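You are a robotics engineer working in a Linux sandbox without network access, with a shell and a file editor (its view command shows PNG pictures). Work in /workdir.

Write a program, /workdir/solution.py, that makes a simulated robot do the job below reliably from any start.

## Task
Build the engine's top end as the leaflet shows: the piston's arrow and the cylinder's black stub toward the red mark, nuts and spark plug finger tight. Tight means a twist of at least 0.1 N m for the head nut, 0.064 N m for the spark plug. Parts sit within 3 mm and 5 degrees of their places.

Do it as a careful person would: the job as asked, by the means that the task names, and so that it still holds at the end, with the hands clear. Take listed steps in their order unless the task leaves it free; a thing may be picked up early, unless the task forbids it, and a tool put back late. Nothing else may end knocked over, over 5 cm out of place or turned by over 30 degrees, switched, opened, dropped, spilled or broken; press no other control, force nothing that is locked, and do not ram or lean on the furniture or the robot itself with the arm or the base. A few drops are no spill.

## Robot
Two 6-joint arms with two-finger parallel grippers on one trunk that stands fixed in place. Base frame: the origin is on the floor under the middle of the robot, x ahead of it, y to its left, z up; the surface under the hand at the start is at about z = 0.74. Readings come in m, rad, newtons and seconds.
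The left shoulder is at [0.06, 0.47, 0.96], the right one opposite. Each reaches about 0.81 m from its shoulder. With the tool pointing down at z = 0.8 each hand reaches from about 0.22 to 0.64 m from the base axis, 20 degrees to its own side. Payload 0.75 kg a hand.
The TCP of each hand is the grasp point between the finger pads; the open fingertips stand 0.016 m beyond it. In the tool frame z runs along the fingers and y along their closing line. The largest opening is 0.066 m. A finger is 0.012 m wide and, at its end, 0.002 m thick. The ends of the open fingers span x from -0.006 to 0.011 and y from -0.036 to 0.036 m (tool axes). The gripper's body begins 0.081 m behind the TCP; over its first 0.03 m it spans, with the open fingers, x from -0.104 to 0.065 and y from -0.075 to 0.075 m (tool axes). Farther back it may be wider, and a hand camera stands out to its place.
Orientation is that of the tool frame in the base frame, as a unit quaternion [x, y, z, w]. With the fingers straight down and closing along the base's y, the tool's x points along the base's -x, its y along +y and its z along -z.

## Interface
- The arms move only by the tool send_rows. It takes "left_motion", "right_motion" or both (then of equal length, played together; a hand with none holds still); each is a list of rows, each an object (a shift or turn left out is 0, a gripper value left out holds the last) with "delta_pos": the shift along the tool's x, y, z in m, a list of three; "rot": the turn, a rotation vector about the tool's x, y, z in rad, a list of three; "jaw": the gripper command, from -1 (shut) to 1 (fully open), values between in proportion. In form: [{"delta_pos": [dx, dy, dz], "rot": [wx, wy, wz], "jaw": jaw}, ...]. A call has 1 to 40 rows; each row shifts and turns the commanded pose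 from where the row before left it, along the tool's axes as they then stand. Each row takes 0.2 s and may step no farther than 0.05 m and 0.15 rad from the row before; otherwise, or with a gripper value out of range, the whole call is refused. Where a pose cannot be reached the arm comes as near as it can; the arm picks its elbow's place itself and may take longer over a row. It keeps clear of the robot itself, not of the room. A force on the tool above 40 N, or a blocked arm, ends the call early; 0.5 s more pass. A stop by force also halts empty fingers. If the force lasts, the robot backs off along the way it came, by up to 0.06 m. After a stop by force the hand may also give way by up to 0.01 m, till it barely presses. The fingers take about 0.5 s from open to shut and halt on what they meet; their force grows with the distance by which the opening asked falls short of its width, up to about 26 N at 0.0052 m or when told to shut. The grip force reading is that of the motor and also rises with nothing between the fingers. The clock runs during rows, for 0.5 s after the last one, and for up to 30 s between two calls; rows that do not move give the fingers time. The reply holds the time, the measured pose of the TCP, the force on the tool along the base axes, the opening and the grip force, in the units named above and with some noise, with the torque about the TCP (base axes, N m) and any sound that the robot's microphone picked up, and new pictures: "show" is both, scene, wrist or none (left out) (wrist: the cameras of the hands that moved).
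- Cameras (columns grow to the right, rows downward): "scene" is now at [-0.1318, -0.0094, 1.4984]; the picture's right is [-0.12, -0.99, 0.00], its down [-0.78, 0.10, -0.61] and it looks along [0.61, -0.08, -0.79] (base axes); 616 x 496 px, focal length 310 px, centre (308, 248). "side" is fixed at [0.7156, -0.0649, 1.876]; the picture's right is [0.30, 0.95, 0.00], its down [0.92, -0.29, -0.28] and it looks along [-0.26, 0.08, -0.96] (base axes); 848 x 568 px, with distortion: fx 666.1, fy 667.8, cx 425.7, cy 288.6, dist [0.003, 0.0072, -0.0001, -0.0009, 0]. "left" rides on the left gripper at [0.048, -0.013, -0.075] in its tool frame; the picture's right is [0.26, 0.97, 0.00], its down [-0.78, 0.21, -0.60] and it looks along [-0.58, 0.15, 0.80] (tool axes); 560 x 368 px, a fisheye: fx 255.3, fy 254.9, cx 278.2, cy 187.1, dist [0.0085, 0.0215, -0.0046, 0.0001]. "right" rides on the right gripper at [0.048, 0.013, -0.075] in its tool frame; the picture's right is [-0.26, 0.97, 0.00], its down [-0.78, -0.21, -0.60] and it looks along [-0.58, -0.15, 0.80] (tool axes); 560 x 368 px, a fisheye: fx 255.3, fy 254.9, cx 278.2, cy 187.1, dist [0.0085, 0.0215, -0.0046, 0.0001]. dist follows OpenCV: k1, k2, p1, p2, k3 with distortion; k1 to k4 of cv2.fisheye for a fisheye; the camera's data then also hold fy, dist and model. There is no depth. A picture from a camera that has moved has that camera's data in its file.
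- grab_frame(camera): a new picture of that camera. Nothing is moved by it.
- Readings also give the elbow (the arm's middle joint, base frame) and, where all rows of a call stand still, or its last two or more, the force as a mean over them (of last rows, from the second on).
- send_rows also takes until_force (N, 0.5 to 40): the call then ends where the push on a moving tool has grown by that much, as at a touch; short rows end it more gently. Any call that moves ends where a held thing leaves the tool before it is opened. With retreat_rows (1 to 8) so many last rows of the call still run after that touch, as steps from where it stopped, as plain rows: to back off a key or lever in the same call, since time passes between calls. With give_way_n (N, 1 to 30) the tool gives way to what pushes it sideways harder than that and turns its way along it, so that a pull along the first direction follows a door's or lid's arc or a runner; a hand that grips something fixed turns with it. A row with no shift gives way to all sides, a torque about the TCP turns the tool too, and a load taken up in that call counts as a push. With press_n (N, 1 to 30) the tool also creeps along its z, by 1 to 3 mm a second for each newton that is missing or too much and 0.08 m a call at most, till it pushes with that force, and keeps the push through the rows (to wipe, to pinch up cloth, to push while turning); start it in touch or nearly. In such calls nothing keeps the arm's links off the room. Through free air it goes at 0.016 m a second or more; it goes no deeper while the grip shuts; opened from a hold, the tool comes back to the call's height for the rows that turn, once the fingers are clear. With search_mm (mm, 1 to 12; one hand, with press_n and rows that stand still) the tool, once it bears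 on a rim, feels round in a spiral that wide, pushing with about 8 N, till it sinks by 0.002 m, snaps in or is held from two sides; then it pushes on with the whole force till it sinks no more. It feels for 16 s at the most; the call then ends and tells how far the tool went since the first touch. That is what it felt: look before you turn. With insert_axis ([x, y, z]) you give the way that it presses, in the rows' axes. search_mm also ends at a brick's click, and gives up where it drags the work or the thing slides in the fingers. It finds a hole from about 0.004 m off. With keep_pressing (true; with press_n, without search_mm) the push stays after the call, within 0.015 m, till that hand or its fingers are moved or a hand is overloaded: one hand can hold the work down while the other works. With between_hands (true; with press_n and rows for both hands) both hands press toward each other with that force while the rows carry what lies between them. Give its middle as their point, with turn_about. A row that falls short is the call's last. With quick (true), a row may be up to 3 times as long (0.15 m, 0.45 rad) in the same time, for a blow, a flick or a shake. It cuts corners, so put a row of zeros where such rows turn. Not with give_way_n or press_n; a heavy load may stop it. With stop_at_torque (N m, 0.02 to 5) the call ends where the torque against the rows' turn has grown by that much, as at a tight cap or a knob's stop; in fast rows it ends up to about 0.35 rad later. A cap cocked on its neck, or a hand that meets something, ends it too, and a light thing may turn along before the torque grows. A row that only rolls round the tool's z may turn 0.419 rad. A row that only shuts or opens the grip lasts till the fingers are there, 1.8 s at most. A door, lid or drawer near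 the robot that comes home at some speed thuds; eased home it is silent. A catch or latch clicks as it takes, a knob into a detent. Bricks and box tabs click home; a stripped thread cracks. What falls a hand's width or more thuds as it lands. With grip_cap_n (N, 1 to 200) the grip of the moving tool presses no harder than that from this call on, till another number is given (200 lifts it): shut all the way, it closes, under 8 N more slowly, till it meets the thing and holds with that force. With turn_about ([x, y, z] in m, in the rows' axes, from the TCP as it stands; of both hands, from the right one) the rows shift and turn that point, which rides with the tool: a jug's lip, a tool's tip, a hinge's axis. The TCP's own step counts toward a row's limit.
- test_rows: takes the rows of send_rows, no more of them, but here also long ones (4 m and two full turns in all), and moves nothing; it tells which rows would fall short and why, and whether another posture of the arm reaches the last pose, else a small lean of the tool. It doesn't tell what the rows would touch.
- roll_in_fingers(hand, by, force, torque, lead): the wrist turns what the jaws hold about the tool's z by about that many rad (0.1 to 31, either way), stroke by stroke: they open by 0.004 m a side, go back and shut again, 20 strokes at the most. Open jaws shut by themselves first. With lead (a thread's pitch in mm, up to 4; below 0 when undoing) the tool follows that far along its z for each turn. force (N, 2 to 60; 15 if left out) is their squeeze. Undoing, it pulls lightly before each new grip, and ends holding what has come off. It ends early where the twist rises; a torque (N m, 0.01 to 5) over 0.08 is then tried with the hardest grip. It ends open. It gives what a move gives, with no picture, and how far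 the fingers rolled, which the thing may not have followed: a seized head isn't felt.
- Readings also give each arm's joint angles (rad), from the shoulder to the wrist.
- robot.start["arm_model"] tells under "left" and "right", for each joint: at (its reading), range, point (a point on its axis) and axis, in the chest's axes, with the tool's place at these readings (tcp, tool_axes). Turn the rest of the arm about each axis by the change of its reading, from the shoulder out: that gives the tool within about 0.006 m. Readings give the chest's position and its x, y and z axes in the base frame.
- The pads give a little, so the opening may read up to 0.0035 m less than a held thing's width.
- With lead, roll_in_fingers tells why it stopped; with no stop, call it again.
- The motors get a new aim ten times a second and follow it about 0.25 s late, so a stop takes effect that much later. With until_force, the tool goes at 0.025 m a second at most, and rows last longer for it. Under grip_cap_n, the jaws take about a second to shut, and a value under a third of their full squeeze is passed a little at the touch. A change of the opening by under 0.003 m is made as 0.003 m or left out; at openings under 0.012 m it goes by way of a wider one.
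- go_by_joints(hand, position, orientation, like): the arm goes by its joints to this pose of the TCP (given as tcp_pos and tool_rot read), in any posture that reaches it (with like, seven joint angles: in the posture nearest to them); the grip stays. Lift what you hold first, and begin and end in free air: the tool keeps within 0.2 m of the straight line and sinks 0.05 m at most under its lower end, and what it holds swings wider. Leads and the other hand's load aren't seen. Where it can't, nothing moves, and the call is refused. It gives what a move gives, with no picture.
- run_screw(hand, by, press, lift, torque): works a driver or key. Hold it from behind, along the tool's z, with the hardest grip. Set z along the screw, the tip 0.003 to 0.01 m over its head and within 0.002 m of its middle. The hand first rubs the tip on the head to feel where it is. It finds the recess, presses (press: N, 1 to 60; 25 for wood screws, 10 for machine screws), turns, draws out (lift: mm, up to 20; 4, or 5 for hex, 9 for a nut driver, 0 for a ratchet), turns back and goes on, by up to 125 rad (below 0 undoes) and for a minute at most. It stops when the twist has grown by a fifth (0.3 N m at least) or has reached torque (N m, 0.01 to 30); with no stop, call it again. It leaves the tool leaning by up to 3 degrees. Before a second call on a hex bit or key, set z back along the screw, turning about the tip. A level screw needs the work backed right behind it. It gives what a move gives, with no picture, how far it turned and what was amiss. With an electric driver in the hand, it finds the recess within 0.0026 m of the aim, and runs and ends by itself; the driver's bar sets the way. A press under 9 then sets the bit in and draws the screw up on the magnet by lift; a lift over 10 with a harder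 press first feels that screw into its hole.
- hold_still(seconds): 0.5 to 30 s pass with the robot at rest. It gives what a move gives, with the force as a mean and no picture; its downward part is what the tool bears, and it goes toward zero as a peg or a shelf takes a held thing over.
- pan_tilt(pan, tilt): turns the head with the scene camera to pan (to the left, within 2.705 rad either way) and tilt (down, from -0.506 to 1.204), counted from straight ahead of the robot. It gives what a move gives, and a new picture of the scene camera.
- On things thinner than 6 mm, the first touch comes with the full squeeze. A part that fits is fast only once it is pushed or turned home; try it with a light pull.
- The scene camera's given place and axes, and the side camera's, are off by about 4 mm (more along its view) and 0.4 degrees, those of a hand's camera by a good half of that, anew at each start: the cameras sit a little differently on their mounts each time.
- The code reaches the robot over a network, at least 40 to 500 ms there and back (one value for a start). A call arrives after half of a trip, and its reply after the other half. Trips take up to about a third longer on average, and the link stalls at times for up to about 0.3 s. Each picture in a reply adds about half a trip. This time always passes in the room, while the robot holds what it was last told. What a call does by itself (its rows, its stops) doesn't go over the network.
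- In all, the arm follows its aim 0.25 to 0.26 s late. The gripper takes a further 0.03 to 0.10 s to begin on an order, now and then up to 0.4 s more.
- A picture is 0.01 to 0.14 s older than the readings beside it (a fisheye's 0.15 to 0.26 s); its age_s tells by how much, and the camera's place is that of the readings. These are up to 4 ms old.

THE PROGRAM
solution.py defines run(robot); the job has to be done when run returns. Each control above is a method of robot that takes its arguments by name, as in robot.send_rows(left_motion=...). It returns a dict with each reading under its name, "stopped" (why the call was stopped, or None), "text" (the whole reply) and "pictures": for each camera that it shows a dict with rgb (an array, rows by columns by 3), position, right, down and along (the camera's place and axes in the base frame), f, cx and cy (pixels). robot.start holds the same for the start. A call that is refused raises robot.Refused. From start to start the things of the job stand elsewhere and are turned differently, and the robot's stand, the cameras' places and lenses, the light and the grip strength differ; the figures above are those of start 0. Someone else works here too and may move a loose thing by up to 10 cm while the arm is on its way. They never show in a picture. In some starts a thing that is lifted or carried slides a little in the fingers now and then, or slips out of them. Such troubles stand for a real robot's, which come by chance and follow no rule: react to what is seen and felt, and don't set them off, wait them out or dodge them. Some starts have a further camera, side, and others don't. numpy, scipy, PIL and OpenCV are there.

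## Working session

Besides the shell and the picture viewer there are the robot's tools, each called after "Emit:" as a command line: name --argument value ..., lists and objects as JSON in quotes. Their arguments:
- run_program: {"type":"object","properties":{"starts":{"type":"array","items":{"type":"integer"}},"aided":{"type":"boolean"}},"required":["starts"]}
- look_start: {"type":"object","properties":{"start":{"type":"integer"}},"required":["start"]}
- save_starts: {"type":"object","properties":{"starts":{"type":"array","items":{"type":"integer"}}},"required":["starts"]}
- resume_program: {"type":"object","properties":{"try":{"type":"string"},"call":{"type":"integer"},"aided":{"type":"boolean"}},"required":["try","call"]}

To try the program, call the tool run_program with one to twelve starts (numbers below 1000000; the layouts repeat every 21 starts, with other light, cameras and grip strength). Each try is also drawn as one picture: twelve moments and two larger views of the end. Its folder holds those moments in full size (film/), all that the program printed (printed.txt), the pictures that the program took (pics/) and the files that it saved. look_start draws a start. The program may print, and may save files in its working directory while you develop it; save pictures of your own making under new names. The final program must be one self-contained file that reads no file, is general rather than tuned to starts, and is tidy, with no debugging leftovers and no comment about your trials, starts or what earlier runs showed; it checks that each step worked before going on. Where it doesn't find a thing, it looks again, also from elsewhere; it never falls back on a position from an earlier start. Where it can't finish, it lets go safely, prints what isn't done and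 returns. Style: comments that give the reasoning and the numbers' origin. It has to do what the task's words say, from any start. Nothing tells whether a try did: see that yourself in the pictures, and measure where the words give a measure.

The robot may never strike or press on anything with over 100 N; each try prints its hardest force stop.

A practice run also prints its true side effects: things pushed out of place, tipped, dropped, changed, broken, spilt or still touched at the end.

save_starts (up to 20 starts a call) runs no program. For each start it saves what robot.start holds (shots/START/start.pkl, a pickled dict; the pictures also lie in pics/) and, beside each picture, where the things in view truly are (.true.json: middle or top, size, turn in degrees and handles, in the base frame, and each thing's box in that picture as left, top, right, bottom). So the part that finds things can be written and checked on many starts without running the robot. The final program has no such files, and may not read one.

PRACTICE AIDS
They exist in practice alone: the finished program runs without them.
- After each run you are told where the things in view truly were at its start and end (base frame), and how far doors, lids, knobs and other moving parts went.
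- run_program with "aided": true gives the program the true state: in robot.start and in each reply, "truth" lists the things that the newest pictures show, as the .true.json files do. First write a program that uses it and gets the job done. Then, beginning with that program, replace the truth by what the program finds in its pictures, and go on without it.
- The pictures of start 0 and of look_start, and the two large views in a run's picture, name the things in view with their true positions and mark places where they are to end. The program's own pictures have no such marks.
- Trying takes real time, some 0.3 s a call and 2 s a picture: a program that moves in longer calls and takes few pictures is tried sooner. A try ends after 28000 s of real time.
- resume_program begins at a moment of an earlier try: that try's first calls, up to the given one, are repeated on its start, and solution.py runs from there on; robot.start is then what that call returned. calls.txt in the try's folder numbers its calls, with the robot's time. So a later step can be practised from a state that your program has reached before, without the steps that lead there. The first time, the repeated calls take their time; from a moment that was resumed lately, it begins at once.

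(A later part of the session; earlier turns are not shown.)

```bash
cd /workdir; cat src/e_arm.py src/f_belief.py src/g_motion.py
```

```text
# ----------------------------------------------------------------------------------------------
# The arms' geometry, from robot.start["arm_model"].  Joints: waist, shoulder, elbow, forearm roll,
# wrist pitch and wrist roll; the left arm's readings are mirrored to match the right's.
# ----------------------------------------------------------------------------------------------

SHOULDER = {'left': np.array([0.06, 0.47, 0.96]), 'right': np.array([0.06, -0.47, 0.96])}
MIRROR = {'left': np.array([-1, 1, 1, -1, 1, -1]), 'right': np.ones(6)}
UPPER_ARM, KINK = np.hypot(0.3, 0.05955), np.arctan2(0.05955, 0.3)
FOREARM, WRIST_TO_TCP = 0.3, 0.1997


def links(side, q):
    """Poses of the upper arm (at the shoulder), forearm (at the elbow) and tool, for any many q."""
    q = np.moveaxis(q, -1, 0)
    upper, fore = rz(q[0]) @ ry(q[1] + KINK), rz(q[0]) @ ry(q[1] + q[2])
    elbow = SHOULDER[side] + upper[..., 2] * UPPER_ARM
    R = fore @ rz(q[3]) @ ry(q[4]) @ rz(q[5])
    tcp = elbow + fore[..., 2] * FOREARM + R[..., 2] * WRIST_TO_TCP
    return pose(SHOULDER[side], upper), pose(elbow, fore), pose(tcp, R)


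def tool_pose(side, q):
    return links(side, q)[2]


def joint_slopes(side, q, point=None):
    """How a point on the tool shifts, and the tool turns, for each joint (6 x 6, base axes)."""
    upper, fore, tool = links(side, q)
    wrist = tool[:3, 3] - tool[:3, 2] * WRIST_TO_TCP
    axes = np.array([Z, upper[:3, 1], upper[:3, 1], fore[:3, 2],
                     fore[:3, :3] @ rz(q[3]) @ Y, tool[:3, 2]])
    origins = np.array([upper[:3, 3], upper[:3, 3], fore[:3, 3], wrist, wrist, wrist])
    return np.c_[np.cross(axes, (tool[:3, 3] if point is None else point) - origins), axes].T


def joints_for(side, T, like=np.zeros(6)):
    """Joint angles for tool poses, with the wrist as in `like`; out of reach the elbow is straight."""
    w = T[..., :3, 3] - T[..., :3, 2] * WRIST_TO_TCP - SHOULDER[side]
    cosine = ((w * w).sum(-1) - UPPER_ARM ** 2 - FOREARM ** 2) / (2 * UPPER_ARM * FOREARM)
    bend = np.arccos(np.clip(cosine, -1, 1))
    waist = np.arctan2(w[..., 1], w[..., 0])
    lean = (np.arctan2(np.hypot(w[..., 0], w[..., 1]), w[..., 2])
            - np.arctan2(FOREARM * np.sin(bend), UPPER_ARM + FOREARM * np.cos(bend)))
    M = (rz(waist) @ ry(lean + bend)).swapaxes(-1, -2) @ T[..., :3, :3]
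    roll = np.arctan2(M[..., 1, 2], M[..., 0, 2])
    flip = np.abs(wrap(roll - like[..., 3])) > np.pi / 2
    return np.stack([waist, lean - KINK, bend + KINK, wrap(roll + np.pi * flip),
                     np.arccos(np.clip(M[..., 2, 2], -1, 1)) * np.where(flip, -1, 1),
                     wrap(np.arctan2(M[..., 2, 1], -M[..., 2, 0]) + np.pi * flip)], -1)


def strain(q):
    """What a posture costs: nothing in the middle of the joints' ranges, infinite beyond them.

    The elbow keeps 0.25 rad from straight, for the controller stops just short of that; the
    shoulder doesn't lean back to the stand; a straight wrist makes both rolls spin.  A stretched
    arm follows its command badly, and its friction reads as a large force.
    """
    room = np.stack([q[..., 2] - KINK - 0.25, 2.75 - q[..., 2], q[..., 1] + 0.4, 1.2 - q[..., 1],
                     2.9 - np.abs(q[..., 3]), 2.05 - q[..., 4], 1.7 + q[..., 4],
                     2.9 - np.abs(q[..., 5]), 1.75 - np.abs(q[..., 0])], -1)
    cost = (np.maximum(1 - room / 0.4, 0) ** 2).sum(-1) + 0.05 * np.abs(q[..., 3]) ** 2
    cost += 2 * np.maximum(1 - np.abs(q[..., 4]) / 0.45, 0) ** 2
    cost += 3 * np.maximum(1 - room[..., 0] / 0.8, 0) ** 2
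    return np.where(room.min(-1) < 0, np.inf, cost)


def gravity_torques(side, q):
    """On each joint, N m; the links' masses are rough, for a fitted factor goes with them."""
    _, fore, tool = links(side, q)
    elbow, tcp = fore[:3, 3], tool[:3, 3]
    masses = [((SHOULDER[side] + elbow) / 2, 0.9, 2), (elbow + fore[:3, 2] * FOREARM / 2, 0.6, 3),
              (tcp - tool[:3, 2] * 0.12, 0.9, 6)]
    return sum(-9.81 * kg * joint_slopes(side, q, point)[2] * (np.arange(6) < carried_by)
               for point, kg, carried_by in masses)

# ----------------------------------------------------------------------------------------------
# What is believed: one Kalman filter over the errors of the arms, the cameras' mounts and the
# poses of all things.  Each fit of a shape to a picture is a measurement of it, so that every
# look at the engine also tells more of where the hand truly is.
# ----------------------------------------------------------------------------------------------

class Belief:
    def __init__(self):
        self.P, self.members = np.zeros((0, 0)), []

    def enrol(self, member, cov):
        member.slot = slice(len(self.P), len(self.P) + len(cov))
        self.P = np.pad(self.P, (0, len(cov)))
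        self.members.append(member)
        self.forget(member, cov)

    def forget(self, member, cov):
        self.P[member.slot], self.P[:, member.slot] = 0, 0
        self.P[member.slot, member.slot] = cov

    def relative(self, viewer, frame):
        """The pose of a frame as seen from another, and how it depends on the filter's state."""
        M = inv(viewer.T) @ frame.T
        return M, frame.slopes(len(self.P)) - adjoint(inv(M)) @ viewer.slopes(len(self.P))

    def doubt_between(self, viewer, frame):
        J = self.relative(viewer, frame)[1]
        return J @ self.P @ J.T

    def update(self, J, before, change, after):
        """A measurement moved the quantity J x by `change`, and took its doubt from before to after."""
        gain = np.linalg.solve(before, J @ self.P).T
        self.P -= gain @ (before - after) @ gain.T
        self.P = (self.P + self.P.T) / 2
        step = gain @ change
        for member in self.members:
            member.absorb(step[member.slot])

    def tell(self, frame, rows, misses, sigmas):
        """Measures some components of a frame's change of pose directly."""
        J = np.asarray(rows) @ frame.slopes(len(self.P))
        own = J @ self.P @ J.T
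        self.update(J, own + np.diag(np.square(sigmas)), np.asarray(misses), np.zeros_like(own))


class Frame:
    """A doubtful pose that stands in the room or rides on a parent frame."""

    def __init__(self, belief, local, cov, parent=None):
        self.belief, self.local, self.parent = belief, local, parent
        belief.enrol(self, cov)

    @property
    def T(self):
        return self.local if self.parent is None else self.parent.T @ self.local

    def slopes(self, size):
        J = np.zeros((6, size))
        if self.parent is not None:
            J = adjoint(inv(self.local)) @ self.parent.slopes(size)
        J[:, self.slot] += np.eye(6)
        return J

    def absorb(self, change):
        self.local = nudged(self.local, change)

    def set(self, local, cov, parent=None):
        self.local, self.parent = local, parent
        self.belief.forget(self, cov)

    def loosen(self, cov):
        self.belief.P[self.slot, self.slot] += cov


class Thing(Frame):
    def __init__(self, belief, shape, local, cov, kind=None):
        super().__init__(belief, local, cov)
        self.shape, self.kind = shape, kind

    @property
    def middle(self):
        return carry(self.T, self.shape.middle)

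# ----------------------------------------------------------------------------------------------
# Moving an arm.  Its true joint angles are those read, plus a fixed offset, plus a sag that grows
# with the torque of gravity, plus a slop that changes as it travels.  Friction holds each joint
# until its command is ahead by a certain play, so the command leads on the side that it moves to.
# ----------------------------------------------------------------------------------------------

OFFSET = np.array([1.5, 1.5, 1.5, 2.5, 2.0, 3.0]) * DEG     # the tool is off by 2 to 6 degrees
SAG = np.array([0.0, 2.0, 5.0, 5.0, 5.0, 0.0]) * 1e-3       # rad per N m; mean and spread alike
SLOP = np.array([0.7, 0.9, 1.3, 2.5, 2.2, 3.0]) * 1e-3      # rad, what the other two leave over
SLOP_TRAVEL = 0.3                                           # rad of travel in which it is renewed
PLAY = np.array([2.0, 5.5, 6.5, 5.0, 4.0, 3.5]) * 1e-3      # rad to either side, and for the
PLAY_BY_LOAD = np.array([0, 1.7, 0, 0, 0, 0]) * 1e-3        # shoulder more for each N m it bears
STIFFNESS = np.array([150.0, 110, 250, 35, 60, 12])         # N m per rad, from the torque readings
ROW_LIMITS = np.array([0.048, 0.145])                       # m and rad, just under the interface's
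GENTLE = 0.08       # share of those limits at which the arm stops without overshooting
LINK = Shape().prism(box(76, 76), -30, 300, edges='').done()


class Trouble(Exception):
    """A step that didn't work; it may be tried anew."""


class Stopped(Trouble):
    """The robot itself ended a move."""


class Arm:
    def __init__(self, belief, side, start):
        self.belief, self.side = belief, side
        self.error = np.r_[np.zeros(6), SAG * 0.7, np.zeros(6)]
        belief.enrol(self, np.diag(np.r_[OFFSET, SAG + 1e-6, SLOP] ** 2))
        self.held, self.width, self.q = None, 0.0, None
        self.read(start)
        self.lead = np.array([0, -0.008, 0, 0, 0, 0])       # the arm rests a little below its command
        self.halt()
        self.lens = View(start['pictures'][side])
        mount = inv(tool_pose(side, self.q)) @ self.lens.told
        self.camera = Frame(belief, mount, doubt(2.5, 0.3), self)
        self.lens.blank(self.lens.covered([(hand_shape(66), inv(mount))], 12))

    def read(self, reply):
        """Takes in the readings.  The joints read in steps of 1.5 mrad but the TCP and the elbow
        to 0.1 mm, so all are fitted together."""
        side = self.side
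        coarse = np.array(reply[side + '_joint angles'])[[0, 1, 3, 4, 5, 6]] * MIRROR[side]
        _, fore, tool = links(side, coarse)
        R = Rotation.from_quat(reply[side + '_tool_rot']).as_matrix()
        misses = np.r_[reply[side + '_tcp_pos'] - tool[:3, 3], turn_of(R @ tool[:3, :3].T),
                       reply[side + '_elbow'] - fore[:3, 3], np.zeros(6)]
        elbow = joint_slopes(side, coarse, fore[:3, 3])[:3] * (np.arange(6) < 2)
        slopes = np.vstack([joint_slopes(side, coarse), elbow, np.eye(6)])
        weights = 1 / np.repeat([0.1e-3, 0.8e-3, 0.1e-3, 0.55e-3], [3, 3, 3, 6])
        q = coarse + np.linalg.lstsq(slopes * weights[:, None], misses * weights, rcond=None)[0]
        if self.q is not None:
            self._renew_slop(np.exp(-norm(q - self.q) / SLOP_TRAVEL / 2))
        self.q, self.gravity = q, gravity_torques(side, q)
        self.opening = reply[side + '_grip_width']
        self.torque = np.array(reply[side + '_ft_torque'])
        self._pose = None

    def _renew_slop(self, kept):
        P, i = self.belief.P, np.arange(self.slot.stop - 6, self.slot.stop)
        P[i] *= kept
        P[:, i] *= kept
        P[i, i] += SLOP ** 2 * (1 - kept ** 2)
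        self.error[12:] *= kept

    @property
    def bias(self):
        return self.error[:6] + self.error[6:12] * self.gravity + self.error[12:]

    @property
    def true_q(self):
        return self.q + self.bias

    @property
    def T(self):
        if self._pose is None:
            self._pose = tool_pose(self.side, self.true_q)
        return self._pose

    def slopes(self, size):
        own = adjoint(pose(R=self.T[:3, :3].T)) @ joint_slopes(self.side, self.true_q)
        J = np.zeros((6, size))
        J[:, self.slot] = np.c_[own, own * self.gravity, own]
        return J

    def absorb(self, change):
        self.error, self._pose = self.error + change, None

    @property
    def shape(self):
        return hand_shape(round(self.opening / MM, 1))

    def body(self, q=None):
        """The arm as shapes with their poses, to keep clear of and to look past."""
        upper, fore, tool = links(self.side, self.true_q if q is None else q)
        return [(self.shape, tool), (LINK, fore), (LINK, upper)]

    def strain(self, q):
        return strain(q - self.error[:6])

    def halt(self):
        """Takes note that the command now lies where the arm is."""
        self.aim, self.meant, self.way = self.q.copy(), self.true_q, np.zeros(6)

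    def play(self, q):
        return PLAY + PLAY_BY_LOAD * np.abs(gravity_torques(self.side, q))

    def rows_to(self, aim, pace):
        """Rows that take the command to these joint angles, at a share of the top speed."""
        count = 1
        while True:
            poses = tool_pose(self.side, np.linspace(self.aim, aim, count + 1))
            steps = np.array([change_between(a, b) for a, b in zip(poses, poses[1:])])
            sizes = np.linalg.norm(steps.reshape(-1, 2, 3), axis=2) / ROW_LIMITS
            size = max(sizes.max(), np.abs(aim - self.aim).max() / count / 0.2) / pace
            if size <= 1:
                self.aim = aim
                return [{'delta_pos': s[:3].tolist(), 'rot': s[3:].tolist()} for s in steps]
            count = max(count + 1, int(count * size))

    def rows_along(self, path, pace, force=np.zeros(3)):
        """Rows that take the true joints along a path, pressing with a force (N, base axes).

        Where joints turn round, a row of its own takes up most of their play first, so that all
        set out together.
        """
        rows, ahead = [], self.lead - self.bias
        ahead += joint_slopes(self.side, path[-1])[:3].T @ force / STIFFNESS
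        for goal in path:
            way = np.where(np.abs(goal - self.meant) > 0.2e-3, np.sign(goal - self.meant), self.way)
            play = self.play(goal)
            if (np.abs(way - self.way) * play).max() > 0.012:
                rows += self.rows_to(self.meant + ahead + (0.85 * way + 0.15 * self.way) * play,
                                     max(pace, 2 * GENTLE))
            rows += self.rows_to(goal + ahead + way * play, pace)
            self.meant, self.way = goal, way
        return rows
```

```bash
cd /workdir; cat src/h_rig.py src/j_spot.py
```

```text
# ----------------------------------------------------------------------------------------------
# The robot as a whole: moves that keep clear of all that is known, and looks that keep it known.
# ----------------------------------------------------------------------------------------------

STAND = Shape().prism(box(600, 1400, at=(-115, 0)), 0, 838, edges='')      # the robot's own table
for _y in (-470, 470):
    STAND.prism(ring(190, 12, (60, _y)), 838, 990, edges='')
STAND.done()
FAR = 0.03                  # clearances beyond this aren't told apart
FIT_FLOOR = doubt(0.15, 0.15)       # what the shapes' own errors leave of any fit
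RANDOM = np.random.default_rng(0)


def jaw_value(opening):
    return float(np.clip(2 * opening / FULL_OPENING - 1, -1, 1))


def cheapest(costs, count):
    return np.argsort(costs)[:min(np.isfinite(costs).sum(), count)]


def clearance(side, q, opening, obstacles, load=None, limit=FAR):
    """For each of many postures: the least gap between the arm, with the points `load` of what it
    holds (in the tool's frame), and the table or the obstacles."""
    _, fore, tool = links(side, q)
    load = np.zeros((0, 3)) if load is None else load
    hand = HAND_BALLS[:, :3] + np.multiply.outer(opening / 2, np.outer(HAND_BALLS[:, 4], Y))
    points = np.concatenate([carry(tool, hand), carry(tool, load),
                             carry(fore, np.outer([0.05, 0.12, 0.19, 0.25], Z))], 1)
    radii = np.r_[HAND_BALLS[:, 3], np.zeros(len(load)), [0.04] * 4]
    gaps = np.minimum(points[..., 2] - TABLE - radii, limit)
    low, high = points.min(1) - limit - 0.04, points.max(1) + limit + 0.04
    for shape, T in obstacles:
        corners = carry(T, shape.corners)
        k = np.flatnonzero(((high > corners.min(0)) & (low < corners.max(0))).all(1))
        local, grown = carry(inv(T), points[k]), (radii + limit)[:, None]
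        i, j = np.nonzero(((local > shape.low - grown) & (local < shape.high + grown)).all(2))
        for few in (radii[j] < 0.008, radii[j] >= 0.008):
            a, b = i[few], j[few]
            if len(a):
                gap = shape.distance(local[a, b], limit + radii[b].max()) - radii[b]
                gaps[k[a], b] = np.minimum(gaps[k[a], b], gap)
    return gaps.min(1)


class Rig:
    def __init__(self, robot):
        self.robot, self.belief = robot, Belief()
        self.left, self.right = self.arms = [Arm(self.belief, s, robot.start) for s in SHOULDER]
        self.things, self.room = [], [(STAND, np.eye(4))]

    def other(self, arm):
        return self.left if arm is self.right else self.right

    # -- Talking to the robot --------------------------------------------------------------------

    def send(self, rows, **options):
        """Plays rows, given for each arm; a stop takes the command back to where the arm is."""
        longest = max(map(len, rows.values()))
        for first in range(0, longest, 40):
            motions = {arm.side + '_motion': (r + [{}] * (longest - len(r)))[first:first + 40]
                       for arm, r in rows.items()}
            reply = self.robot.send_rows(**motions, **options)
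            for arm in self.arms:
                arm.read(reply)
            if reply['stopped']:
                for arm in rows:
                    arm.halt()
                raise Stopped(reply['stopped'])
        return reply

    def jaw(self, arm, opening, squeeze=200):
        self.send({arm: [{'jaw': jaw_value(opening)}]}, grip_cap_n=squeeze)

    def line(self, arm, goal):
        """Joint angles along the straight line to a pose, from where the tool is meant to be."""
        start = tool_pose(arm.side, arm.meant)
        change = change_between(start, goal)
        count = int(max(norm(change[:3]), norm(change[3:]) * 0.15) / 0.0075) + 1
        path = [arm.meant]
        for share in np.arange(1, count + 1) / count:
            path.append(joints_for(arm.side, between(start, goal, share), path[-1]))
        if np.abs(np.diff(path, axis=0)).max() > 0.6 or path[-1][2] < KINK + 0.1:
            raise Trouble('the line is out of reach')
        return path[1:]

    def slide(self, arm, goal, force=np.zeros(3), pace=GENTLE):
        self.send({arm: arm.rows_along(self.line(arm, goal), pace, force) + [{}]})

    def relax(self, arm):
        """Sets the command where the arm is, so that it won't spring when the fingers open."""
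        arm.meant, arm.way = arm.true_q, np.zeros(6)
        self.send({arm: arm.rows_to(arm.q + arm.lead, 2 * GENTLE)})

    def settle(self, arm, goal, toward, within=0.6 * MM, point=TIP, tries=6):
        """Brings a point of the tool to its goal in free air, ready to go on `toward` a direction.

        Each try is a run-up of 6 mm along that direction, so the joints' play is always taken up
        alike; what is left of the miss then tells by how much the command has to lead.
        """
        *path, back = self.line(arm, shifted(goal, -0.006 * toward))
        q = joints_for(arm.side, goal, back)
        beyond = back - np.where(q > back, 1, -1) * (0.003 + 0.3 * arm.play(q))
        rows = arm.rows_along(path, 2 * GENTLE) if path else []
        for gain in [1.0] + [0.7] * (tries - 1):
            rows += arm.rows_along([beyond, back], 2 * GENTLE) + arm.rows_along([q], GENTLE)
            self.send({arm: rows + [{}] * 2})
            rows, miss = [], carry(goal, point) - carry(arm.T, point)
            if norm(miss - 0.6 * toward * (miss @ toward)) < within:
                return True
            # A turn of under half a degree does no harm and isn't worth upsetting the wrist for.
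            twist = turn_of(goal[:3, :3] @ arm.T[:3, :3].T)
            twist -= unit(twist) * min(norm(twist), 0.008)
            step = np.linalg.solve(joint_slopes(arm.side, q, carry(arm.T, point)), np.r_[miss, twist])
            arm.lead = np.clip(arm.lead + gain * step, -0.045, 0.045)
        return False

    # -- Finding a way ---------------------------------------------------------------------------

    def obstacles(self, arm, but=(), other_arm=True):
        found = [(t.shape, t.T) for t in self.things if t not in but and t is not arm.held]
        return found + self.room + (self.other(arm).body() if other_arm else [])

    def gaps(self, arm, q, opening=None):
        load = None if arm.held is None else carry(arm.held.local, arm.held.kind.skin)
        return clearance(arm.side, q, arm.opening if opening is None else opening,
                         self.obstacles(arm), load)

    def waypoints(self, arm, ends, extra):
        """Postures drawn back and raised from both ends of a way, and random ones about those."""
        lifts = [(back, up) for back in (0, 0.05, 0.11) for up in (0, 0.05, 0.12)][1:]
        nodes = [joints_for(arm.side, shifted(tool_pose(arm.side, q), up * Z) @ pose(-back * Z), q)
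                 for q in ends for back, up in lifts]
        nodes += [q + lift * np.array([0, -1, bend, 0, 1 - bend, 0])
                  for q in ends for lift in (0.12, 0.3, 0.55) for bend in (0.0, 1.0)]
        nodes = np.array(nodes + [self.home(arm)])
        a, b = nodes[RANDOM.integers(len(nodes), size=(2, extra))]
        nodes = np.vstack([nodes, a + (b - a) * RANDOM.random((extra, 6)) ** 2
                           + RANDOM.normal(0, 0.12, (extra, 6))])
        nodes = nodes[arm.strain(nodes) < 3]
        return nodes[self.gaps(arm, nodes) > 0.01]

    def route(self, arm, goal):
        """The shortest clear way by the joints.  It keeps 25 mm clear, or less if it must; near its
        ends the gap need only grow as the way goes on."""
        ends = np.array([arm.true_q, goal])
        end_gaps, end_places = self.gaps(arm, ends), tool_pose(arm.side, ends)[:, :3, 3]
        for margin, extra in ((0.025, 40), (0.016, 120), (0.01, 250)):
            nodes = np.vstack([ends, self.waypoints(arm, ends, extra)])
            lengths = np.linalg.norm((nodes[:, None] - nodes) * [0.5, 0.5, 0.4, 0.15, 0.2, 0.1], axis=2)
            costs, checked = lengths + 0.03, set()
            while len(checked) < 3 * extra:
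                before = dijkstra(costs, indices=1, return_predecessors=True)[1]
                if before[0] < 0:
                    break
                way = [0]
                while way[-1] != 1:
                    way.append(before[way[-1]])
                new = [edge for edge in zip(way, way[1:]) if edge not in checked]
                if not new:
                    return nodes[way[1:]]
                for a, b in new:
                    checked.add((a, b))
                    q = np.linspace(nodes[a], nodes[b], int(lengths[a, b] / 0.012) + 2)
                    gone = np.linalg.norm(tool_pose(arm.side, q)[:, None, :3, 3] - end_places, axis=2)
                    needed = np.minimum((end_gaps - 0.001 + 8 * margin * gone).min(1), margin)
                    if (self.gaps(arm, q) < needed).any():
                        costs[a, b] = costs[b, a] = np.inf
                        break
            note('route fails at', margin, arm.side, ends, end_gaps)  #D
        raise Trouble('no clear way for the %s arm' % arm.side)

    def travel(self, arm, goal):
        """Goes to joint angles; a still row at each corner keeps the arm from cutting it."""
        rows = []
        for q in self.route(arm, goal):
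            rows += arm.rows_along([q], 1.0 if arm.held is None else 0.7) + [{}]
        self.send({arm: rows})

    def home(self, arm):
        """Above its own side of the table, where the arm hides little from the head's camera."""
        y = SHOULDER[arm.side][1]
        return joints_for(arm.side, pose((0.36, 0.9 * y, 1.02), ry(-0.3) @ DOWN))

    # -- Looking ---------------------------------------------------------------------------------

    def shoot(self, *arms):
        """Pictures from these hands; a still row lets the arms come to rest first."""
        pictures = self.send({arm: [{}] for arm in arms}, show='wrist')['pictures']
        views = [View(pictures[arm.side]) for arm in arms]
        for arm, view in zip(arms, views):
            view.camera = arm.camera
            if arm.held is None and arm.opening > 0.03:
                self.track(view, arm, 0.55)
        return views

    def arrange(self, view, but=None):
        """Tells a picture where its camera is now believed to be, and what may hide things in it."""
        view.T, view.covers = view.camera.T, []
        bodies = [(t.shape, t.T) for t in self.things if t is not but]
        bodies += [body for arm in self.arms for body in arm.body()[(arm is but):]]
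        for shape, T in bodies:
            if shape is not LINK or view.camera.parent is None:
                view.covers.append((shape, inv(view.T) @ T))

    def measure(self, view, frame):
        """Fits a frame's shape to a picture, about where it is believed to be; changes nothing."""
        self.arrange(view, frame)
        shape = frame.shape
        M, J = self.belief.relative(view.camera, frame)
        cov = J @ self.belief.P @ J.T + FIT_FLOOR
        i = view.edges(shape, M)[0]
        if len(i) < 12:
            return Fit(M, cov, 0.0, len(i))
        view.keep_covers_near(carry(M, shape.middle), shape.radius + 0.02)
        changes = RANDOM.multivariate_normal(np.zeros(6), cov, 40)
        guesses = [nudged(M, change) for change in changes]
        points = shape.point[i[::len(i) // 12]]
        moves = np.array([view.pixel(carry(T, points)) for T in guesses]) - view.pixel(carry(M, points))
        slide, warp = moves.mean(1).std(0).max(), (moves - moves.mean(1, keepdims=True)).std()
        starts = [M]
        if slide > 1.3 or warp > 1.3:
            guesses = [M] + guesses[:int(2 * warp ** 2)]
            starts += [T for _, T in view.scan(shape, guesses, min(int(3 * slide + 2), 70))[:3]]
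        fits = [view.fit(shape, T, cov, M, 2.3) for T in starts]
        for fit in fits:
            change = change_between(M, fit.T)
            fit.surprise = float(np.sqrt(change @ np.linalg.solve(cov, change)))
        return max(fits, key=lambda fit: fit.score - 0.004 * fit.surprise ** 2)

    def accept(self, view, frame, fit):
        M, J = self.belief.relative(view.camera, frame)
        self.belief.update(J, J @ self.belief.P @ J.T + FIT_FLOOR, change_between(M, fit.T), fit.cov)

    def track(self, view, frame, least=0.4):
        """Measures a frame and takes that in, if the shape fits and is where it could be."""
        fit = self.measure(view, frame)
        fit.good = fit.count >= 12 and fit.score > least and fit.surprise < 5.5
        if fit.good:
            self.accept(view, frame, fit)
        return fit

    def vantage(self, arm, points, distance, slope, unlike=(), avoid=()):
        """The cost and the joint angles of the best look at these points with the hand's camera:
        from about this slope, not along the rays `unlike`, and clear of the bodies `avoid` too."""
        middle, mount = points.mean(0), arm.camera.local
        radial = heading(middle - SHOULDER[arm.side])
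        R = np.array([rz(radial + a * DEG) @ ry(-p * DEG) @ DOWN
                      for a in range(-135, 136, 15) for p in range(-30, 61, 10)])
        reach = np.repeat([1.0, 1.25, 1.6], len(R))
        R = np.tile(R, (3, 1, 1))
        rays = R @ unit(TIP - 0.004 * X - mount[:3, 3])         # between the fingertips
        eyes = middle - rays * distance * reach[:, None]
        q = joints_for(arm.side, pose(eyes - R @ mount[:3, 3], R))
        cost = arm.strain(q) + 3 * (reach - 1) + 2 * (np.arcsin(-rays[:, 2]) - slope) ** 2
        cost += 0.15 * np.linalg.norm(q - arm.true_q, axis=1)
        for direction in unlike:
            cost += 16 * np.maximum(rays @ direction - 0.5, 0) ** 2
        order = cheapest(cost, 500)
        order = order[self.gaps(arm, q[order]) > 0.018]
        order = order[clearance(arm.side, q[order], arm.opening, avoid) > 0.025][:50]
        if not len(order):
            return np.inf, None
        blocking = [(shape, inv(T)) for shape, T in self.obstacles(arm) + list(avoid)[:1]]
        for k in order:
            hidden = np.any([shape.hides(carry(back, eyes[k]), carry(back, points), -0.5 * MM)
                             for shape, back in blocking], axis=0)
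            cost[k] += 6 * hidden.mean()
        best = order[np.argmin(cost[order])]
        return cost[best], q[best]

# ----------------------------------------------------------------------------------------------
# Telling parts in a picture: colour says where to try, and a part's edges and outline must fit.
# ----------------------------------------------------------------------------------------------

LYING_DOUBT = doubt(8, 8)       # of a loose part's middle, before it has been measured
SIGHT = 0.42                    # m; farther from a hand's camera a nut is under 10 pixels wide


def ramp(value, low, high):
    return np.clip((value - low) / (high - low), 0, 1)


def blobs(mask, least):
    """The pixels of each connected patch that has at least so many."""
    count, labels, stats, _ = cv2.connectedComponentsWithStats(mask.astype(np.uint8))
    return [np.argwhere(labels == k)[:, ::-1] for k in range(1, count) if stats[k, 4] >= least]


def hues(view):
    """Redness and blueness against green, which don't change with the light's strength, and the
    pixels that may be wood."""
    logs = np.log(view.soft + 12)
    red, blue = logs[..., 0] - logs[..., 1], logs[..., 2] - logs[..., 1]
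    return red, blue, (red > 0.1) & (blue < -0.18) & (view.clear > 0)


def middle_height(shape):
    """About how high a loose part's middle lies, on the table, a board or its rest."""
    return TABLE + max(0.018, 0.005 + (shape.high - shape.low).min() / 2)


class Tints:
    """How much of each part's colour each pixel of the table has, from 0 to 1.

    Colours count from that of the wood, which takes out the camera's cast.  On the engine's dark
    plate, metal is what is bright.  Pixels that show known things, or no table, are `taken`.
    """

    def __init__(self, view, bounds, engine):
        self.view, self.bounds = view, bounds
        ground = view.on_level(np.dstack(np.meshgrid(range(view.width), range(view.height))), TABLE)[..., :2]
        self.taken = view.covered(view.covers, 4, TABLE + 0.012) | (view.clear == 0)
        self.taken |= ((ground < bounds[0]) | (ground > bounds[1] + 0.1)).any(2)
        plate = view.covered([(ENGINE, inv(view.T) @ engine)], 3) & ~self.taken
        red, blue, wood = hues(view)
        if wood.any():
            red, blue = red - np.median(red[wood]), blue - np.median(blue[wood])
        grey, bright = ramp(blue, 0.1, 0.22), view.soft.mean(2)
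        if plate.any():
            grey[plate] *= ramp(bright[plate] / np.percentile(bright[plate], 35), 1.3, 1.7)
        self.maps = {'grey': grey, 'green': ramp(-red, 0.33, 0.48),
                     'brass': ramp(-blue - red, 0.15, 0.35) * (blue < -0.1),
                     'copper': ramp(red - np.maximum(blue, 0), 0.08, 0.18) * (red < 0.6)}

    def of(self, kind):
        return (self.maps[kind.colour] * ~self.taken).astype(np.float32)

    def peaks(self, kind):
        """Places where a patch of a part's colour lies that is about as large as the part."""
        x, y = np.meshgrid(*(np.arange(a, b, 0.003) for a, b in self.bounds.T))
        places, radius = np.dstack([x, y, np.full_like(x, middle_height(kind.shape))]), kind.shape.radius / 0.003
        tint = sample(self.of(kind), self.view.project(places))
        _, labels, stats, _ = cv2.connectedComponentsWithStats(grown(tint > 0.4, 1).astype(np.uint8))
        size = np.bincount(labels.ravel(), tint.ravel()) / radius ** 2
        blurred = cv2.GaussianBlur(tint * ((size > 0.25) & (size < 3.5))[labels], (0, 0), radius / 2)
        top = (blurred == cv2.dilate(blurred, np.ones((9, 9)))) & (blurred > 0.1)
        top &= np.linalg.norm(places - self.view.T[:3, 3], axis=2) < SIGHT
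        return places[top][np.argsort(-blurred[top])][:5]

    def in_sight(self, shape, T):
        """Whether all of a shape is in the picture, and little of it is hidden."""
        return (norm(T[:3, 3]) < SIGHT and self.view.shows(self.view.pixel(carry(T, shape.corners))).all()
                and self.taken[self.view.outline(shape, T)].mean() < 0.3)

    def filling(self, kind, T):
        """The share of a part's outline that has its colour, less the colour that spills out."""
        inside, tint = self.view.outline(kind.shape, T), self.of(kind)
        spill = tint[grown(inside, int(np.sqrt(inside.sum()) / 2)) & ~grown(inside, 2)].sum()
        return float((tint[inside].sum() - spill) / ((inside & ~self.taken).sum() + 1))

    def recognise(self, kind, place):
        """The best fit of a part near a place.  It is tried all ways that it may lie, and then
        tilted, for it may rest on an edge."""
        view, shape, centred = self.view, kind.shape, pose(kind.shape.middle)
        view.covers, pixels = [], view.f[0] / norm(place - view.T[:3, 3])       # to a metre
        spread = int(shape.radius * pixels > 40) + 1
        found = view.scan(shape, inv(view.T) @ pose(place) @ kind.rests,
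                          int((0.006 + shape.radius / 4) * pixels), spread)
        for degrees, spread in ((9, spread), (4, 1)):
            tilted = [T @ centred @ pose(R=turn(v)) @ inv(centred)
                      for _, T in found[:8] for v in RANDOM.normal(0, degrees * DEG, (5, 3))]
            found = view.scan(shape, [T for _, T in found[:8]] + tilted, 4, spread)
        fits = [view.fit(shape, T, doubt_at(doubt(4, 8), inv(centred)), width=1.7) for _, T in found[:6]]
        fit = max(fits, key=lambda f: f.score + 0.3 * self.filling(kind, f.T), default=Fit(None, None, 0.0, 0))
        # A part's own shape scores 0.45 to 0.9, another's 0.4 at most unless it fills the patch badly.
        fit.good = fit.score > 0.43 and self.filling(kind, fit.T) > 0.25 and self.in_sight(shape, fit.T)
        return fit
```

```bash
cd /workdir; cat src/k_find.py src/m_handle.py
```

```text
# ----------------------------------------------------------------------------------------------
# Finding things.
# ----------------------------------------------------------------------------------------------

def blobs(mask, least):
    """The pixels of each connected patch that has at least so many."""
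    count, labels, stats, _ = cv2.connectedComponentsWithStats(mask.astype(np.uint8))
    return [np.argwhere(labels == k)[:, ::-1] for k in range(1, count) if stats[k, 4] >= least]


def flat_doubt(mm, deg):
    """Of a thing that stands flat on the table."""
    return doubt(np.array([mm, mm, 0.3]), np.array([0.1, 0.1, deg]))


class Finder(Rig):
    def overview(self):
        view = View(self.robot.grab_frame(camera='scene')['pictures']['scene'])
        # The head's camera is told to about 4 mm (more along its view) and 0.4 degrees.
        if self.head_camera is None:
            self.head_camera = Frame(self.belief, view.told, doubt(np.array([4, 4, 8]), 0.45))
        view.camera = self.head_camera
        self.arrange(view)
        return view

    def find_engine(self, view):
        """By its red mark: the plate is tried all round each red patch."""
        red, green, blue = np.moveaxis(view.soft, 2, 0)
        fits = []
        for pixels in blobs((red > 1.9 * green) & (green < 1.45 * blue) & (red > 60), 6):
            mark = view.on_level(pixels.mean(0), TABLE + PLATE * MM)
            if 0.25 < mark[0] < 0.75 and abs(mark[1]) < 0.5:
                guesses = inv(view.T) @ pose(mark, rz(np.arange(0, 360, 6) * DEG)) @ pose((-0.0715, 0, -0.008))
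                fits += [view.fit(ENGINE, T, flat_doubt(10, 5), width=1.7)
                         for _, T in view.scan(ENGINE, guesses, 2, 0)[:3]]
        best = max(fits, key=lambda fit: fit.score * min(fit.count, 150), default=None)
        if best is None or best.score < 0.4:
            raise Trouble("the engine isn't to be seen")
        T = view.T @ best.T
        self.engine = Thing(self.belief, ENGINE, pose((*T[:2, 3], TABLE), rz(heading(T[:3, 0]))),
                            flat_doubt(12, 3))
        self.things.append(self.engine)
        self.track(view, self.engine, 0.35)

    def calibrate(self, arm):
        """Looks at the engine from several sides, which shows the errors of the arm's joints."""
        target = carry(self.engine.T, np.array([(*stud, z) for stud in STUDS for z in (20, 100, 170)]) * MM)
        rays, good = [], 0
        for distance, slope in ((0.3, 50), (0.24, 35), (0.24, 65), (0.22, 45), (0.3, 55), (0.26, 40)):
            cost, q = self.vantage(arm, target, distance, slope * DEG, rays)
            if np.isinf(cost):
                continue
            self.travel(arm, q)
            view, = self.shoot(arm)
            rays.append(view.camera.T[:3, 2])
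            good += self.track(view, self.engine).good
            self.glance(view)
            if good == 4:
                return
        if good < 2:
            raise Trouble("the %s hand's camera doesn't make out the engine" % arm.side)

    def glance(self, view):
        pass

    def park(self, arm):
        if norm(arm.true_q - self.home(arm)) > 0.1:
            self.travel(arm, self.home(arm))

    def cover(self, arm, q, cells, blocking=()):
        """How well, from 0 to 1, the hand's camera sees each cell of the table from each posture."""
        cameras = tool_pose(arm.side, q) @ arm.camera.local
        local = carry(inv(cameras), cells)
        distance = np.linalg.norm(local, axis=2)
        # Up to 0.3 m a nut is 14 pixels wide; under 40 degrees things hide each other.
        quality = np.clip((0.42 - distance) / 0.12, 0, 1) * arm.lens.shows(arm.lens.pixel(local))
        quality *= cameras[:, None, 2, 3] - TABLE > np.sin(40 * DEG) * distance
        for shape, T in blocking:
            for row, camera in zip(quality, cameras):
                row[shape.hides(carry(inv(T), camera[:3, 3]), carry(inv(T), cells), 0.004)] = 0
        return quality

    def sweep(self, cells, wanted):
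        """Yields pictures of the table, each from where most of what is still wanted is in sight."""
        outlooks = {}
        for arm in self.arms:
            if arm.held is None:
                places = [np.array([x, y, TABLE + 0.2]) for x in np.arange(0.22, 0.66, 0.07)
                          for y in np.arange(-0.54, 0.5, 0.08)]
                q = joints_for(arm.side, np.array([
                    pose(p, rz(heading(p - SHOULDER[arm.side]) + a * DEG) @ ry(-pitch * DEG) @ DOWN)
                    for p in places for a in (-50, 0, 50) for pitch in (-10, 15, 35)]))
                q = q[arm.strain(q) < 2.5]
                q = q[clearance(arm.side, q, FULL_OPENING, self.obstacles(arm, other_arm=False)) > 0.025]
                outlooks[arm] = q, self.cover(arm, q, cells)
        last = None
        while True:
            options = []
            for arm, (q, quality) in outlooks.items():
                few = np.argsort(-quality @ wanted)[:30]
                seen = self.cover(arm, q[few], cells, [(t.shape, t.T) for t in self.things if t.shape.high[2] > 0.03])
                quality[few] = np.minimum(quality[few], seen)
                gains = quality[few] @ wanted * (1 if arm is last else 0.6)
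                options += [(gain, arm, k, row) for gain, k, row in zip(gains, few, seen)]
            _, last, k, seen = max(options, key=lambda option: option[0])
            self.park(self.other(last))
            if last.opening < FULL_OPENING - 0.004:
                self.jaw(last, FULL_OPENING)
            self.travel(last, outlooks[last][0][k])
            wanted *= 1 - 0.85 * seen
            outlooks[last][1][k] *= 0.3
            yield self.shoot(last)[0]

    def inspect(self, thing):
        """Two close looks from different sides, by the hand that gets the better look."""
        points, distance = carry(thing.T, thing.kind.skin), 0.115 + thing.shape.radius
        arm = min(self.arms, key=lambda a: self.vantage(a, points, distance, 55 * DEG)[0]
                  + 4 * norm(thing.middle - SHOULDER[a.side]))
        self.park(self.other(arm))
        if arm.opening < 0.04:
            self.jaw(arm, FULL_OPENING)
        rays, good = [], 0
        for slope in (55, 40, 65, 45):
            cost, q = self.vantage(arm, carry(thing.T, thing.kind.skin), distance, slope * DEG, rays)
            if good == 2 or np.isinf(cost):
                break
            self.travel(arm, q)
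            view, = self.shoot(arm)
            rays.append(unit(thing.middle - view.camera.T[:3, 3]))
            good += self.track(view, thing).good
        if not good:
            raise Trouble("the %s isn't where it was" % thing.kind.name)

# ----------------------------------------------------------------------------------------------
# Handling: choosing a grip, taking, putting down and handing over.  A grip is named by its number
# in the part's kind, and each way of doing something has a cost, infinite if it can't be done.
# ----------------------------------------------------------------------------------------------

APPROACH = pose(-np.outer([0, 0.012, 0.028, 0.05], Z))      # a grip, and the hand's way to it
# How well a part's place in the fingers is known, in the tool's axes at the fingertips: the pads
# centre and align it, but it may shift along them and swing about their closing line.
GRIP_DOUBT = doubt(np.array([1.0, 0.4, 1.0]), np.array([1.2, 3.0, 1.2]))
RELEASE = 0.005         # the fingers open by so much to let go
PAD_GIVE = 0.8 * MM     # by so much the opening reads less than the width of what is held


def posture_costs(arm, poses, opening, obstacles, load=None, needed=1 * MM):
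    """The cost of each row of tool poses (many rows, a few poses each); infinite if one of them is
    out of reach or too near to something."""
    q = joints_for(arm.side, poses[:, 0])
    q = joints_for(arm.side, poses, q[:, None])
    costs = arm.strain(q).max(1)
    costs[np.abs(np.diff(q, axis=1)).max((1, 2), initial=0) > 0.9] = np.inf
    opening = np.broadcast_to(opening, len(poses))
    for k in range(poses.shape[1]):
        ok = np.flatnonzero(np.isfinite(costs))
        if len(ok):
            gap = clearance(arm.side, q[ok, k], opening[ok], obstacles, load, 0.008)
            costs[ok] += np.where(gap < needed, np.inf, (1 - gap / 0.008) ** 2)
    return costs


class Handler(Finder):
    def pick_costs(self, arm, thing, T, grips=slice(None), obstacles=None):
        """Of taking a thing that lies at T with each of these grips."""
        if obstacles is None:
            obstacles = self.obstacles(arm, [thing], other_arm=False)
        kind = thing.kind
        tool = T @ kind.grips[grips]
        poses = np.concatenate([tool[:, None] @ APPROACH, shifted(tool, 0.025 * Z)[:, None]], 1)
        costs = posture_costs(arm, poses, kind.openings[grips], obstacles + [(thing.shape, T)])
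        ok = np.isfinite(costs)
        costs[ok] += 0.5 * posture_costs(arm, poses[ok, :1], kind.widths[grips][ok], obstacles)
        return costs + kind.costs[grips]

    def reach_for(self, arm, thing, k):
        """Brings the open fingers round a thing, looking at it anew on the way in, and shuts them."""
        kind, grip = thing.kind, thing.kind.grips[k]
        self.jaw(arm, kind.openings[k])
        self.travel(arm, joints_for(arm.side, thing.T @ grip @ APPROACH[-1]))
        toward = (thing.T @ grip)[:3, 2]
        for back, within in ((0.04, 4 * MM), (0.016, 1 * MM)):
            self.settle(arm, thing.T @ grip @ pose(-back * Z), toward, within, tries=3)
            view, = self.shoot(arm)
            if not self.track(view, thing).good:
                raise Trouble("the %s isn't where it was" % kind.name)
        if norm(change_between(thing.T @ grip @ pose(-back * Z), arm.T)[:2]) > 2 * MM:
            self.settle(arm, thing.T @ grip @ pose(-back * Z), toward, 1 * MM, tries=3)
        self.settle(arm, thing.T @ grip, toward, 0.9 * MM, tries=3)
        off = mmdeg(change_between(thing.T @ grip, arm.T))  #D
        self.jaw(arm, 0, kind.squeeze)
        self.send({arm: [{}] * 2})
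        note('grip', kind.name, arm.side, grip_name(grip), 'width', arm.opening, 'off', off, mmdeg(change_between(thing.T @ grip, arm.T)))  #D
        if not -0.0045 < arm.opening - kind.widths[k] < 0.003:
            self.jaw(arm, kind.openings[k])
            self.slide(arm, arm.T @ APPROACH[-1], pace=3 * GENTLE)
            raise Trouble('the fingers missed the %s' % kind.name)
        # The fingers have centred and aligned it.
        pad = pose(TIP)
        off = change_between(grip @ pad, inv(thing.T) @ arm.T @ pad) * [1, 0, 1, 0, 1, 0]
        local = pad @ inv(nudged(grip @ pad, off))
        thing.set(local, doubt_at(GRIP_DOUBT, inv(pad) @ local), arm)
        arm.held, arm.width = thing, kind.widths[k]

    def take(self, arm, thing, k):
        self.reach_for(arm, thing, k)
        lifted = shifted(arm.T, 0.02 * Z)
        self.slide(arm, lifted, pace=2 * GENTLE)
        self.slide(arm, shifted(lifted, 0.012 * Z) @ pose(-0.025 * Z), pace=3 * GENTLE)

    def let_go(self, arm, T, cov, parent=None):
        """Opens the fingers on a thing that now has the pose T, and backs away from it."""
        thing, arm.held = arm.held, None
        self.relax(arm)
        self.jaw(arm, arm.width + RELEASE, thing.kind.squeeze)
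        thing.set(T, cov, parent)
        self.slide(arm, arm.T @ APPROACH[-1], pace=2 * GENTLE)

    def check_hold(self, arm, views, looseness=2.0):
        """Finds the held thing in the fingers anew, since it may have slid on the way."""
        thing = arm.held
        if arm.opening < arm.width - 0.005:
            raise Trouble('the %s has slipped out' % thing.kind.name)
        if thing.kind in (NUT, PLUG):
            # Held over its corners, a hexagon may roll onto its flats.
            flats = thing.kind.widths.min()
            if arm.width > flats and arm.opening + PAD_GIVE < (arm.width + flats) / 2:
                thing.local, arm.width = thing.local @ pose(R=rz(30 * DEG)), flats
        for times in (looseness, 20.0):
            thing.loosen(doubt_at(GRIP_DOUBT * times, inv(pose(TIP)) @ thing.local))
            if any([self.track(view, thing).good for view in views]):
                return
        raise Trouble("the %s isn't to be seen in the fingers" % thing.kind.name)

    def hand_over(self, thing, goal_costs):
        """From the left hand to the right, in the air before the engine; each holds one end."""
        left, right, kind = self.left, self.right, thing.kind
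        self.check_hold(left, self.shoot(left))
        places = np.array([pose((x, y, z), rz(a * DEG)) for x in (0.3, 0.36) for y in (-0.04, 0.04)
                           for z in (0.91, 0.98) for a in (-115, -90, -65, 65, 90, 115)])
        tools = places @ inv(thing.local)
        room = self.obstacles(left, other_arm=False)
        costs = posture_costs(left, tools[:, None], left.opening, room, carry(thing.local, kind.skin), 0.007)
        costs += 60 * (FAR - clearance('left', joints_for('left', tools), left.opening, room))
        wanted, options = cheapest(goal_costs, 200), [(np.inf, 0, 0)]
        for k in cheapest(costs, 8):
            obstacles = room + left.body(joints_for('left', tools[k]))
            total = costs[k] + goal_costs[wanted] + self.pick_costs(right, thing, places[k], wanted, obstacles)
            options.append((total.min(), k, wanted[total.argmin()]))
        cost, k, grip = min(options)
        note('hand over', cost, places[k][:3, 3], grip_name(kind.grips[grip]))  #D
        if np.isinf(cost):
            raise Trouble('no way to hand over the %s' % kind.name)
        self.travel(left, joints_for('left', tools[k]))
        self.check_hold(left, self.shoot(left))
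        self.reach_for(right, thing, grip)
        left.held = None
        self.jaw(left, FULL_OPENING)
        self.slide(left, left.T @ pose(-0.06 * Z), pace=3 * GENTLE)

    def free_spots(self, thing, arms):
        """Level places on the table to put a thing down on, the best first."""
        near_edge = self.engine.T[0, 3] - 0.22 + 0.02 + thing.shape.radius
        spots = np.array([(x, y, TABLE) for x in np.arange(near_edge, 0.62, 0.02) for y in np.arange(-0.5, 0.25, 0.02)])
        gaps = np.min([shape.distance(carry(inv(T), spots + 0.004 * Z), 0.12)
                       for shape, T in self.obstacles(self.right, [thing], other_arm=False)], axis=0)
        gaps -= thing.shape.radius
        reach = [np.linalg.norm(spots[:, :2] - SHOULDER[a.side][:2], axis=1) for a in arms]
        costs = sum((np.abs(r - 0.42) / 0.15) ** 2 for r in reach) - np.minimum(gaps, 0.05) / 0.025
        chosen = []
        for k in np.argsort(costs):
            if gaps[k] > 0.002 and all(norm(spots[k] - s) > 0.035 for s in chosen):
                chosen.append(spots[k])
        return chosen[:6]

    def relay(self, arm, thing, costs, taker, goal_costs):
        """The best grip to move a thing with, and where to, so that the hand `taker` can then take
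        it as the goal asks: (cost, grip, pose)."""
        best, few, wanted = (np.inf, None, None), cheapest(costs, 100), cheapest(goal_costs, 100)
        if not len(few):
            return best
        rest = np.eye(4)
        if thing.kind is PLUG:
            rest = pose(R=thing.T[:3, :3]) @ pose(-thing.shape.middle)
            rest = shifted(rest, -carry(rest, thing.shape.corners)[:, 2].min() * Z)
        for rank, spot in enumerate(self.free_spots(thing, (arm, taker))):
            for yaw in np.arange(0, 360, 15) * DEG:
                T = pose(spot, rz(yaw)) @ rest
                after = (self.pick_costs(taker, thing, T, wanted) + goal_costs[wanted]).min()
                if after + 0.3 * rank < best[0]:
                    total = after + 0.3 * rank + costs[few] + self.pick_costs(arm, thing, T, few)
                    best = min(best, (total.min(), few[total.argmin()], T), key=lambda b: b[0])
            if np.isfinite(best[0]) and rank >= 1:
                break
        return best

    def put(self, arm, T):
        """Sets the held thing down on the table."""
        thing = arm.held
        self.travel(arm, joints_for(arm.side, shifted(T, 0.035 * Z) @ inv(thing.local)))
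        self.check_hold(arm, self.shoot(arm))
        self.settle(arm, shifted(T, 0.016 * Z) @ inv(thing.local), -Z, 2 * MM, tries=3)
        self.slide(arm, shifted(T, -0.003 * Z) @ inv(thing.local))
        note('put at', mmdeg(change_between(T, thing.T)))  #D
        self.let_go(arm, T, doubt(np.array([3, 3, 1]), np.array([1, 1, 4])))

    def fetch(self, thing, taker, goal_costs):
        """Gets a thing into the hand `taker` with a grip that suits the goal."""
        kind, helper = thing.kind, self.other(taker)
        if np.isinf(goal_costs).all():
            raise Trouble('no grip brings the %s to its place' % kind.name)
        enough = goal_costs.min() + 3
        for _ in range(4):
            self.inspect(thing)
            costs = {a: self.pick_costs(a, thing, thing.T) for a in self.arms}
            direct = costs[taker] + goal_costs
            note('fetch', kind.name, 'direct', direct.min(), goal_costs.min(), [float(c.min()) for c in costs.values()], truth_off(self, thing))  #D
            cost = np.inf
            if kind in (BASE_GASKET, HEAD_GASKET):
                if direct.min() > 12 and np.isfinite(costs[helper].min()):
                    # A gasket can't be taken up from the bare table, so it is handed over by one end.
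                    at, lean = kind.grips[:, 0, :] @ np.r_[TIP, 1], -kind.grips[:, 0, 2]
                    ends = costs[helper] + np.where((at * lean > 0) & (np.abs(at) > 0.6 * np.abs(at).max()),
                                                    8 * (np.abs(lean) - 0.68) ** 2, 100)
                    self.park(taker)
                    self.take(helper, thing, ends.argmin())
                    return self.hand_over(thing, goal_costs)
            elif direct.min() > enough:
                cost, grip, T, arm = min((self.relay(a, thing, costs[a], taker, goal_costs) + (a,)
                                          for a in self.arms), key=lambda b: b[0])
            if np.isinf(min(cost, direct.min())):
                raise Trouble('no grip on the %s' % kind.name)
            if direct.min() < cost + 1:
                self.park(helper)
                return self.take(taker, thing, direct.argmin())
            note('relay', arm.side, cost, grip_name(kind.grips[grip]), T[:3, 3], heading(T[:3, 0]) / DEG)  #D
            self.park(self.other(arm))
            self.take(arm, thing, grip)
            self.put(arm, T)
            enough = cost + 3
        raise Trouble('the %s never lies right' % kind.name)
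```

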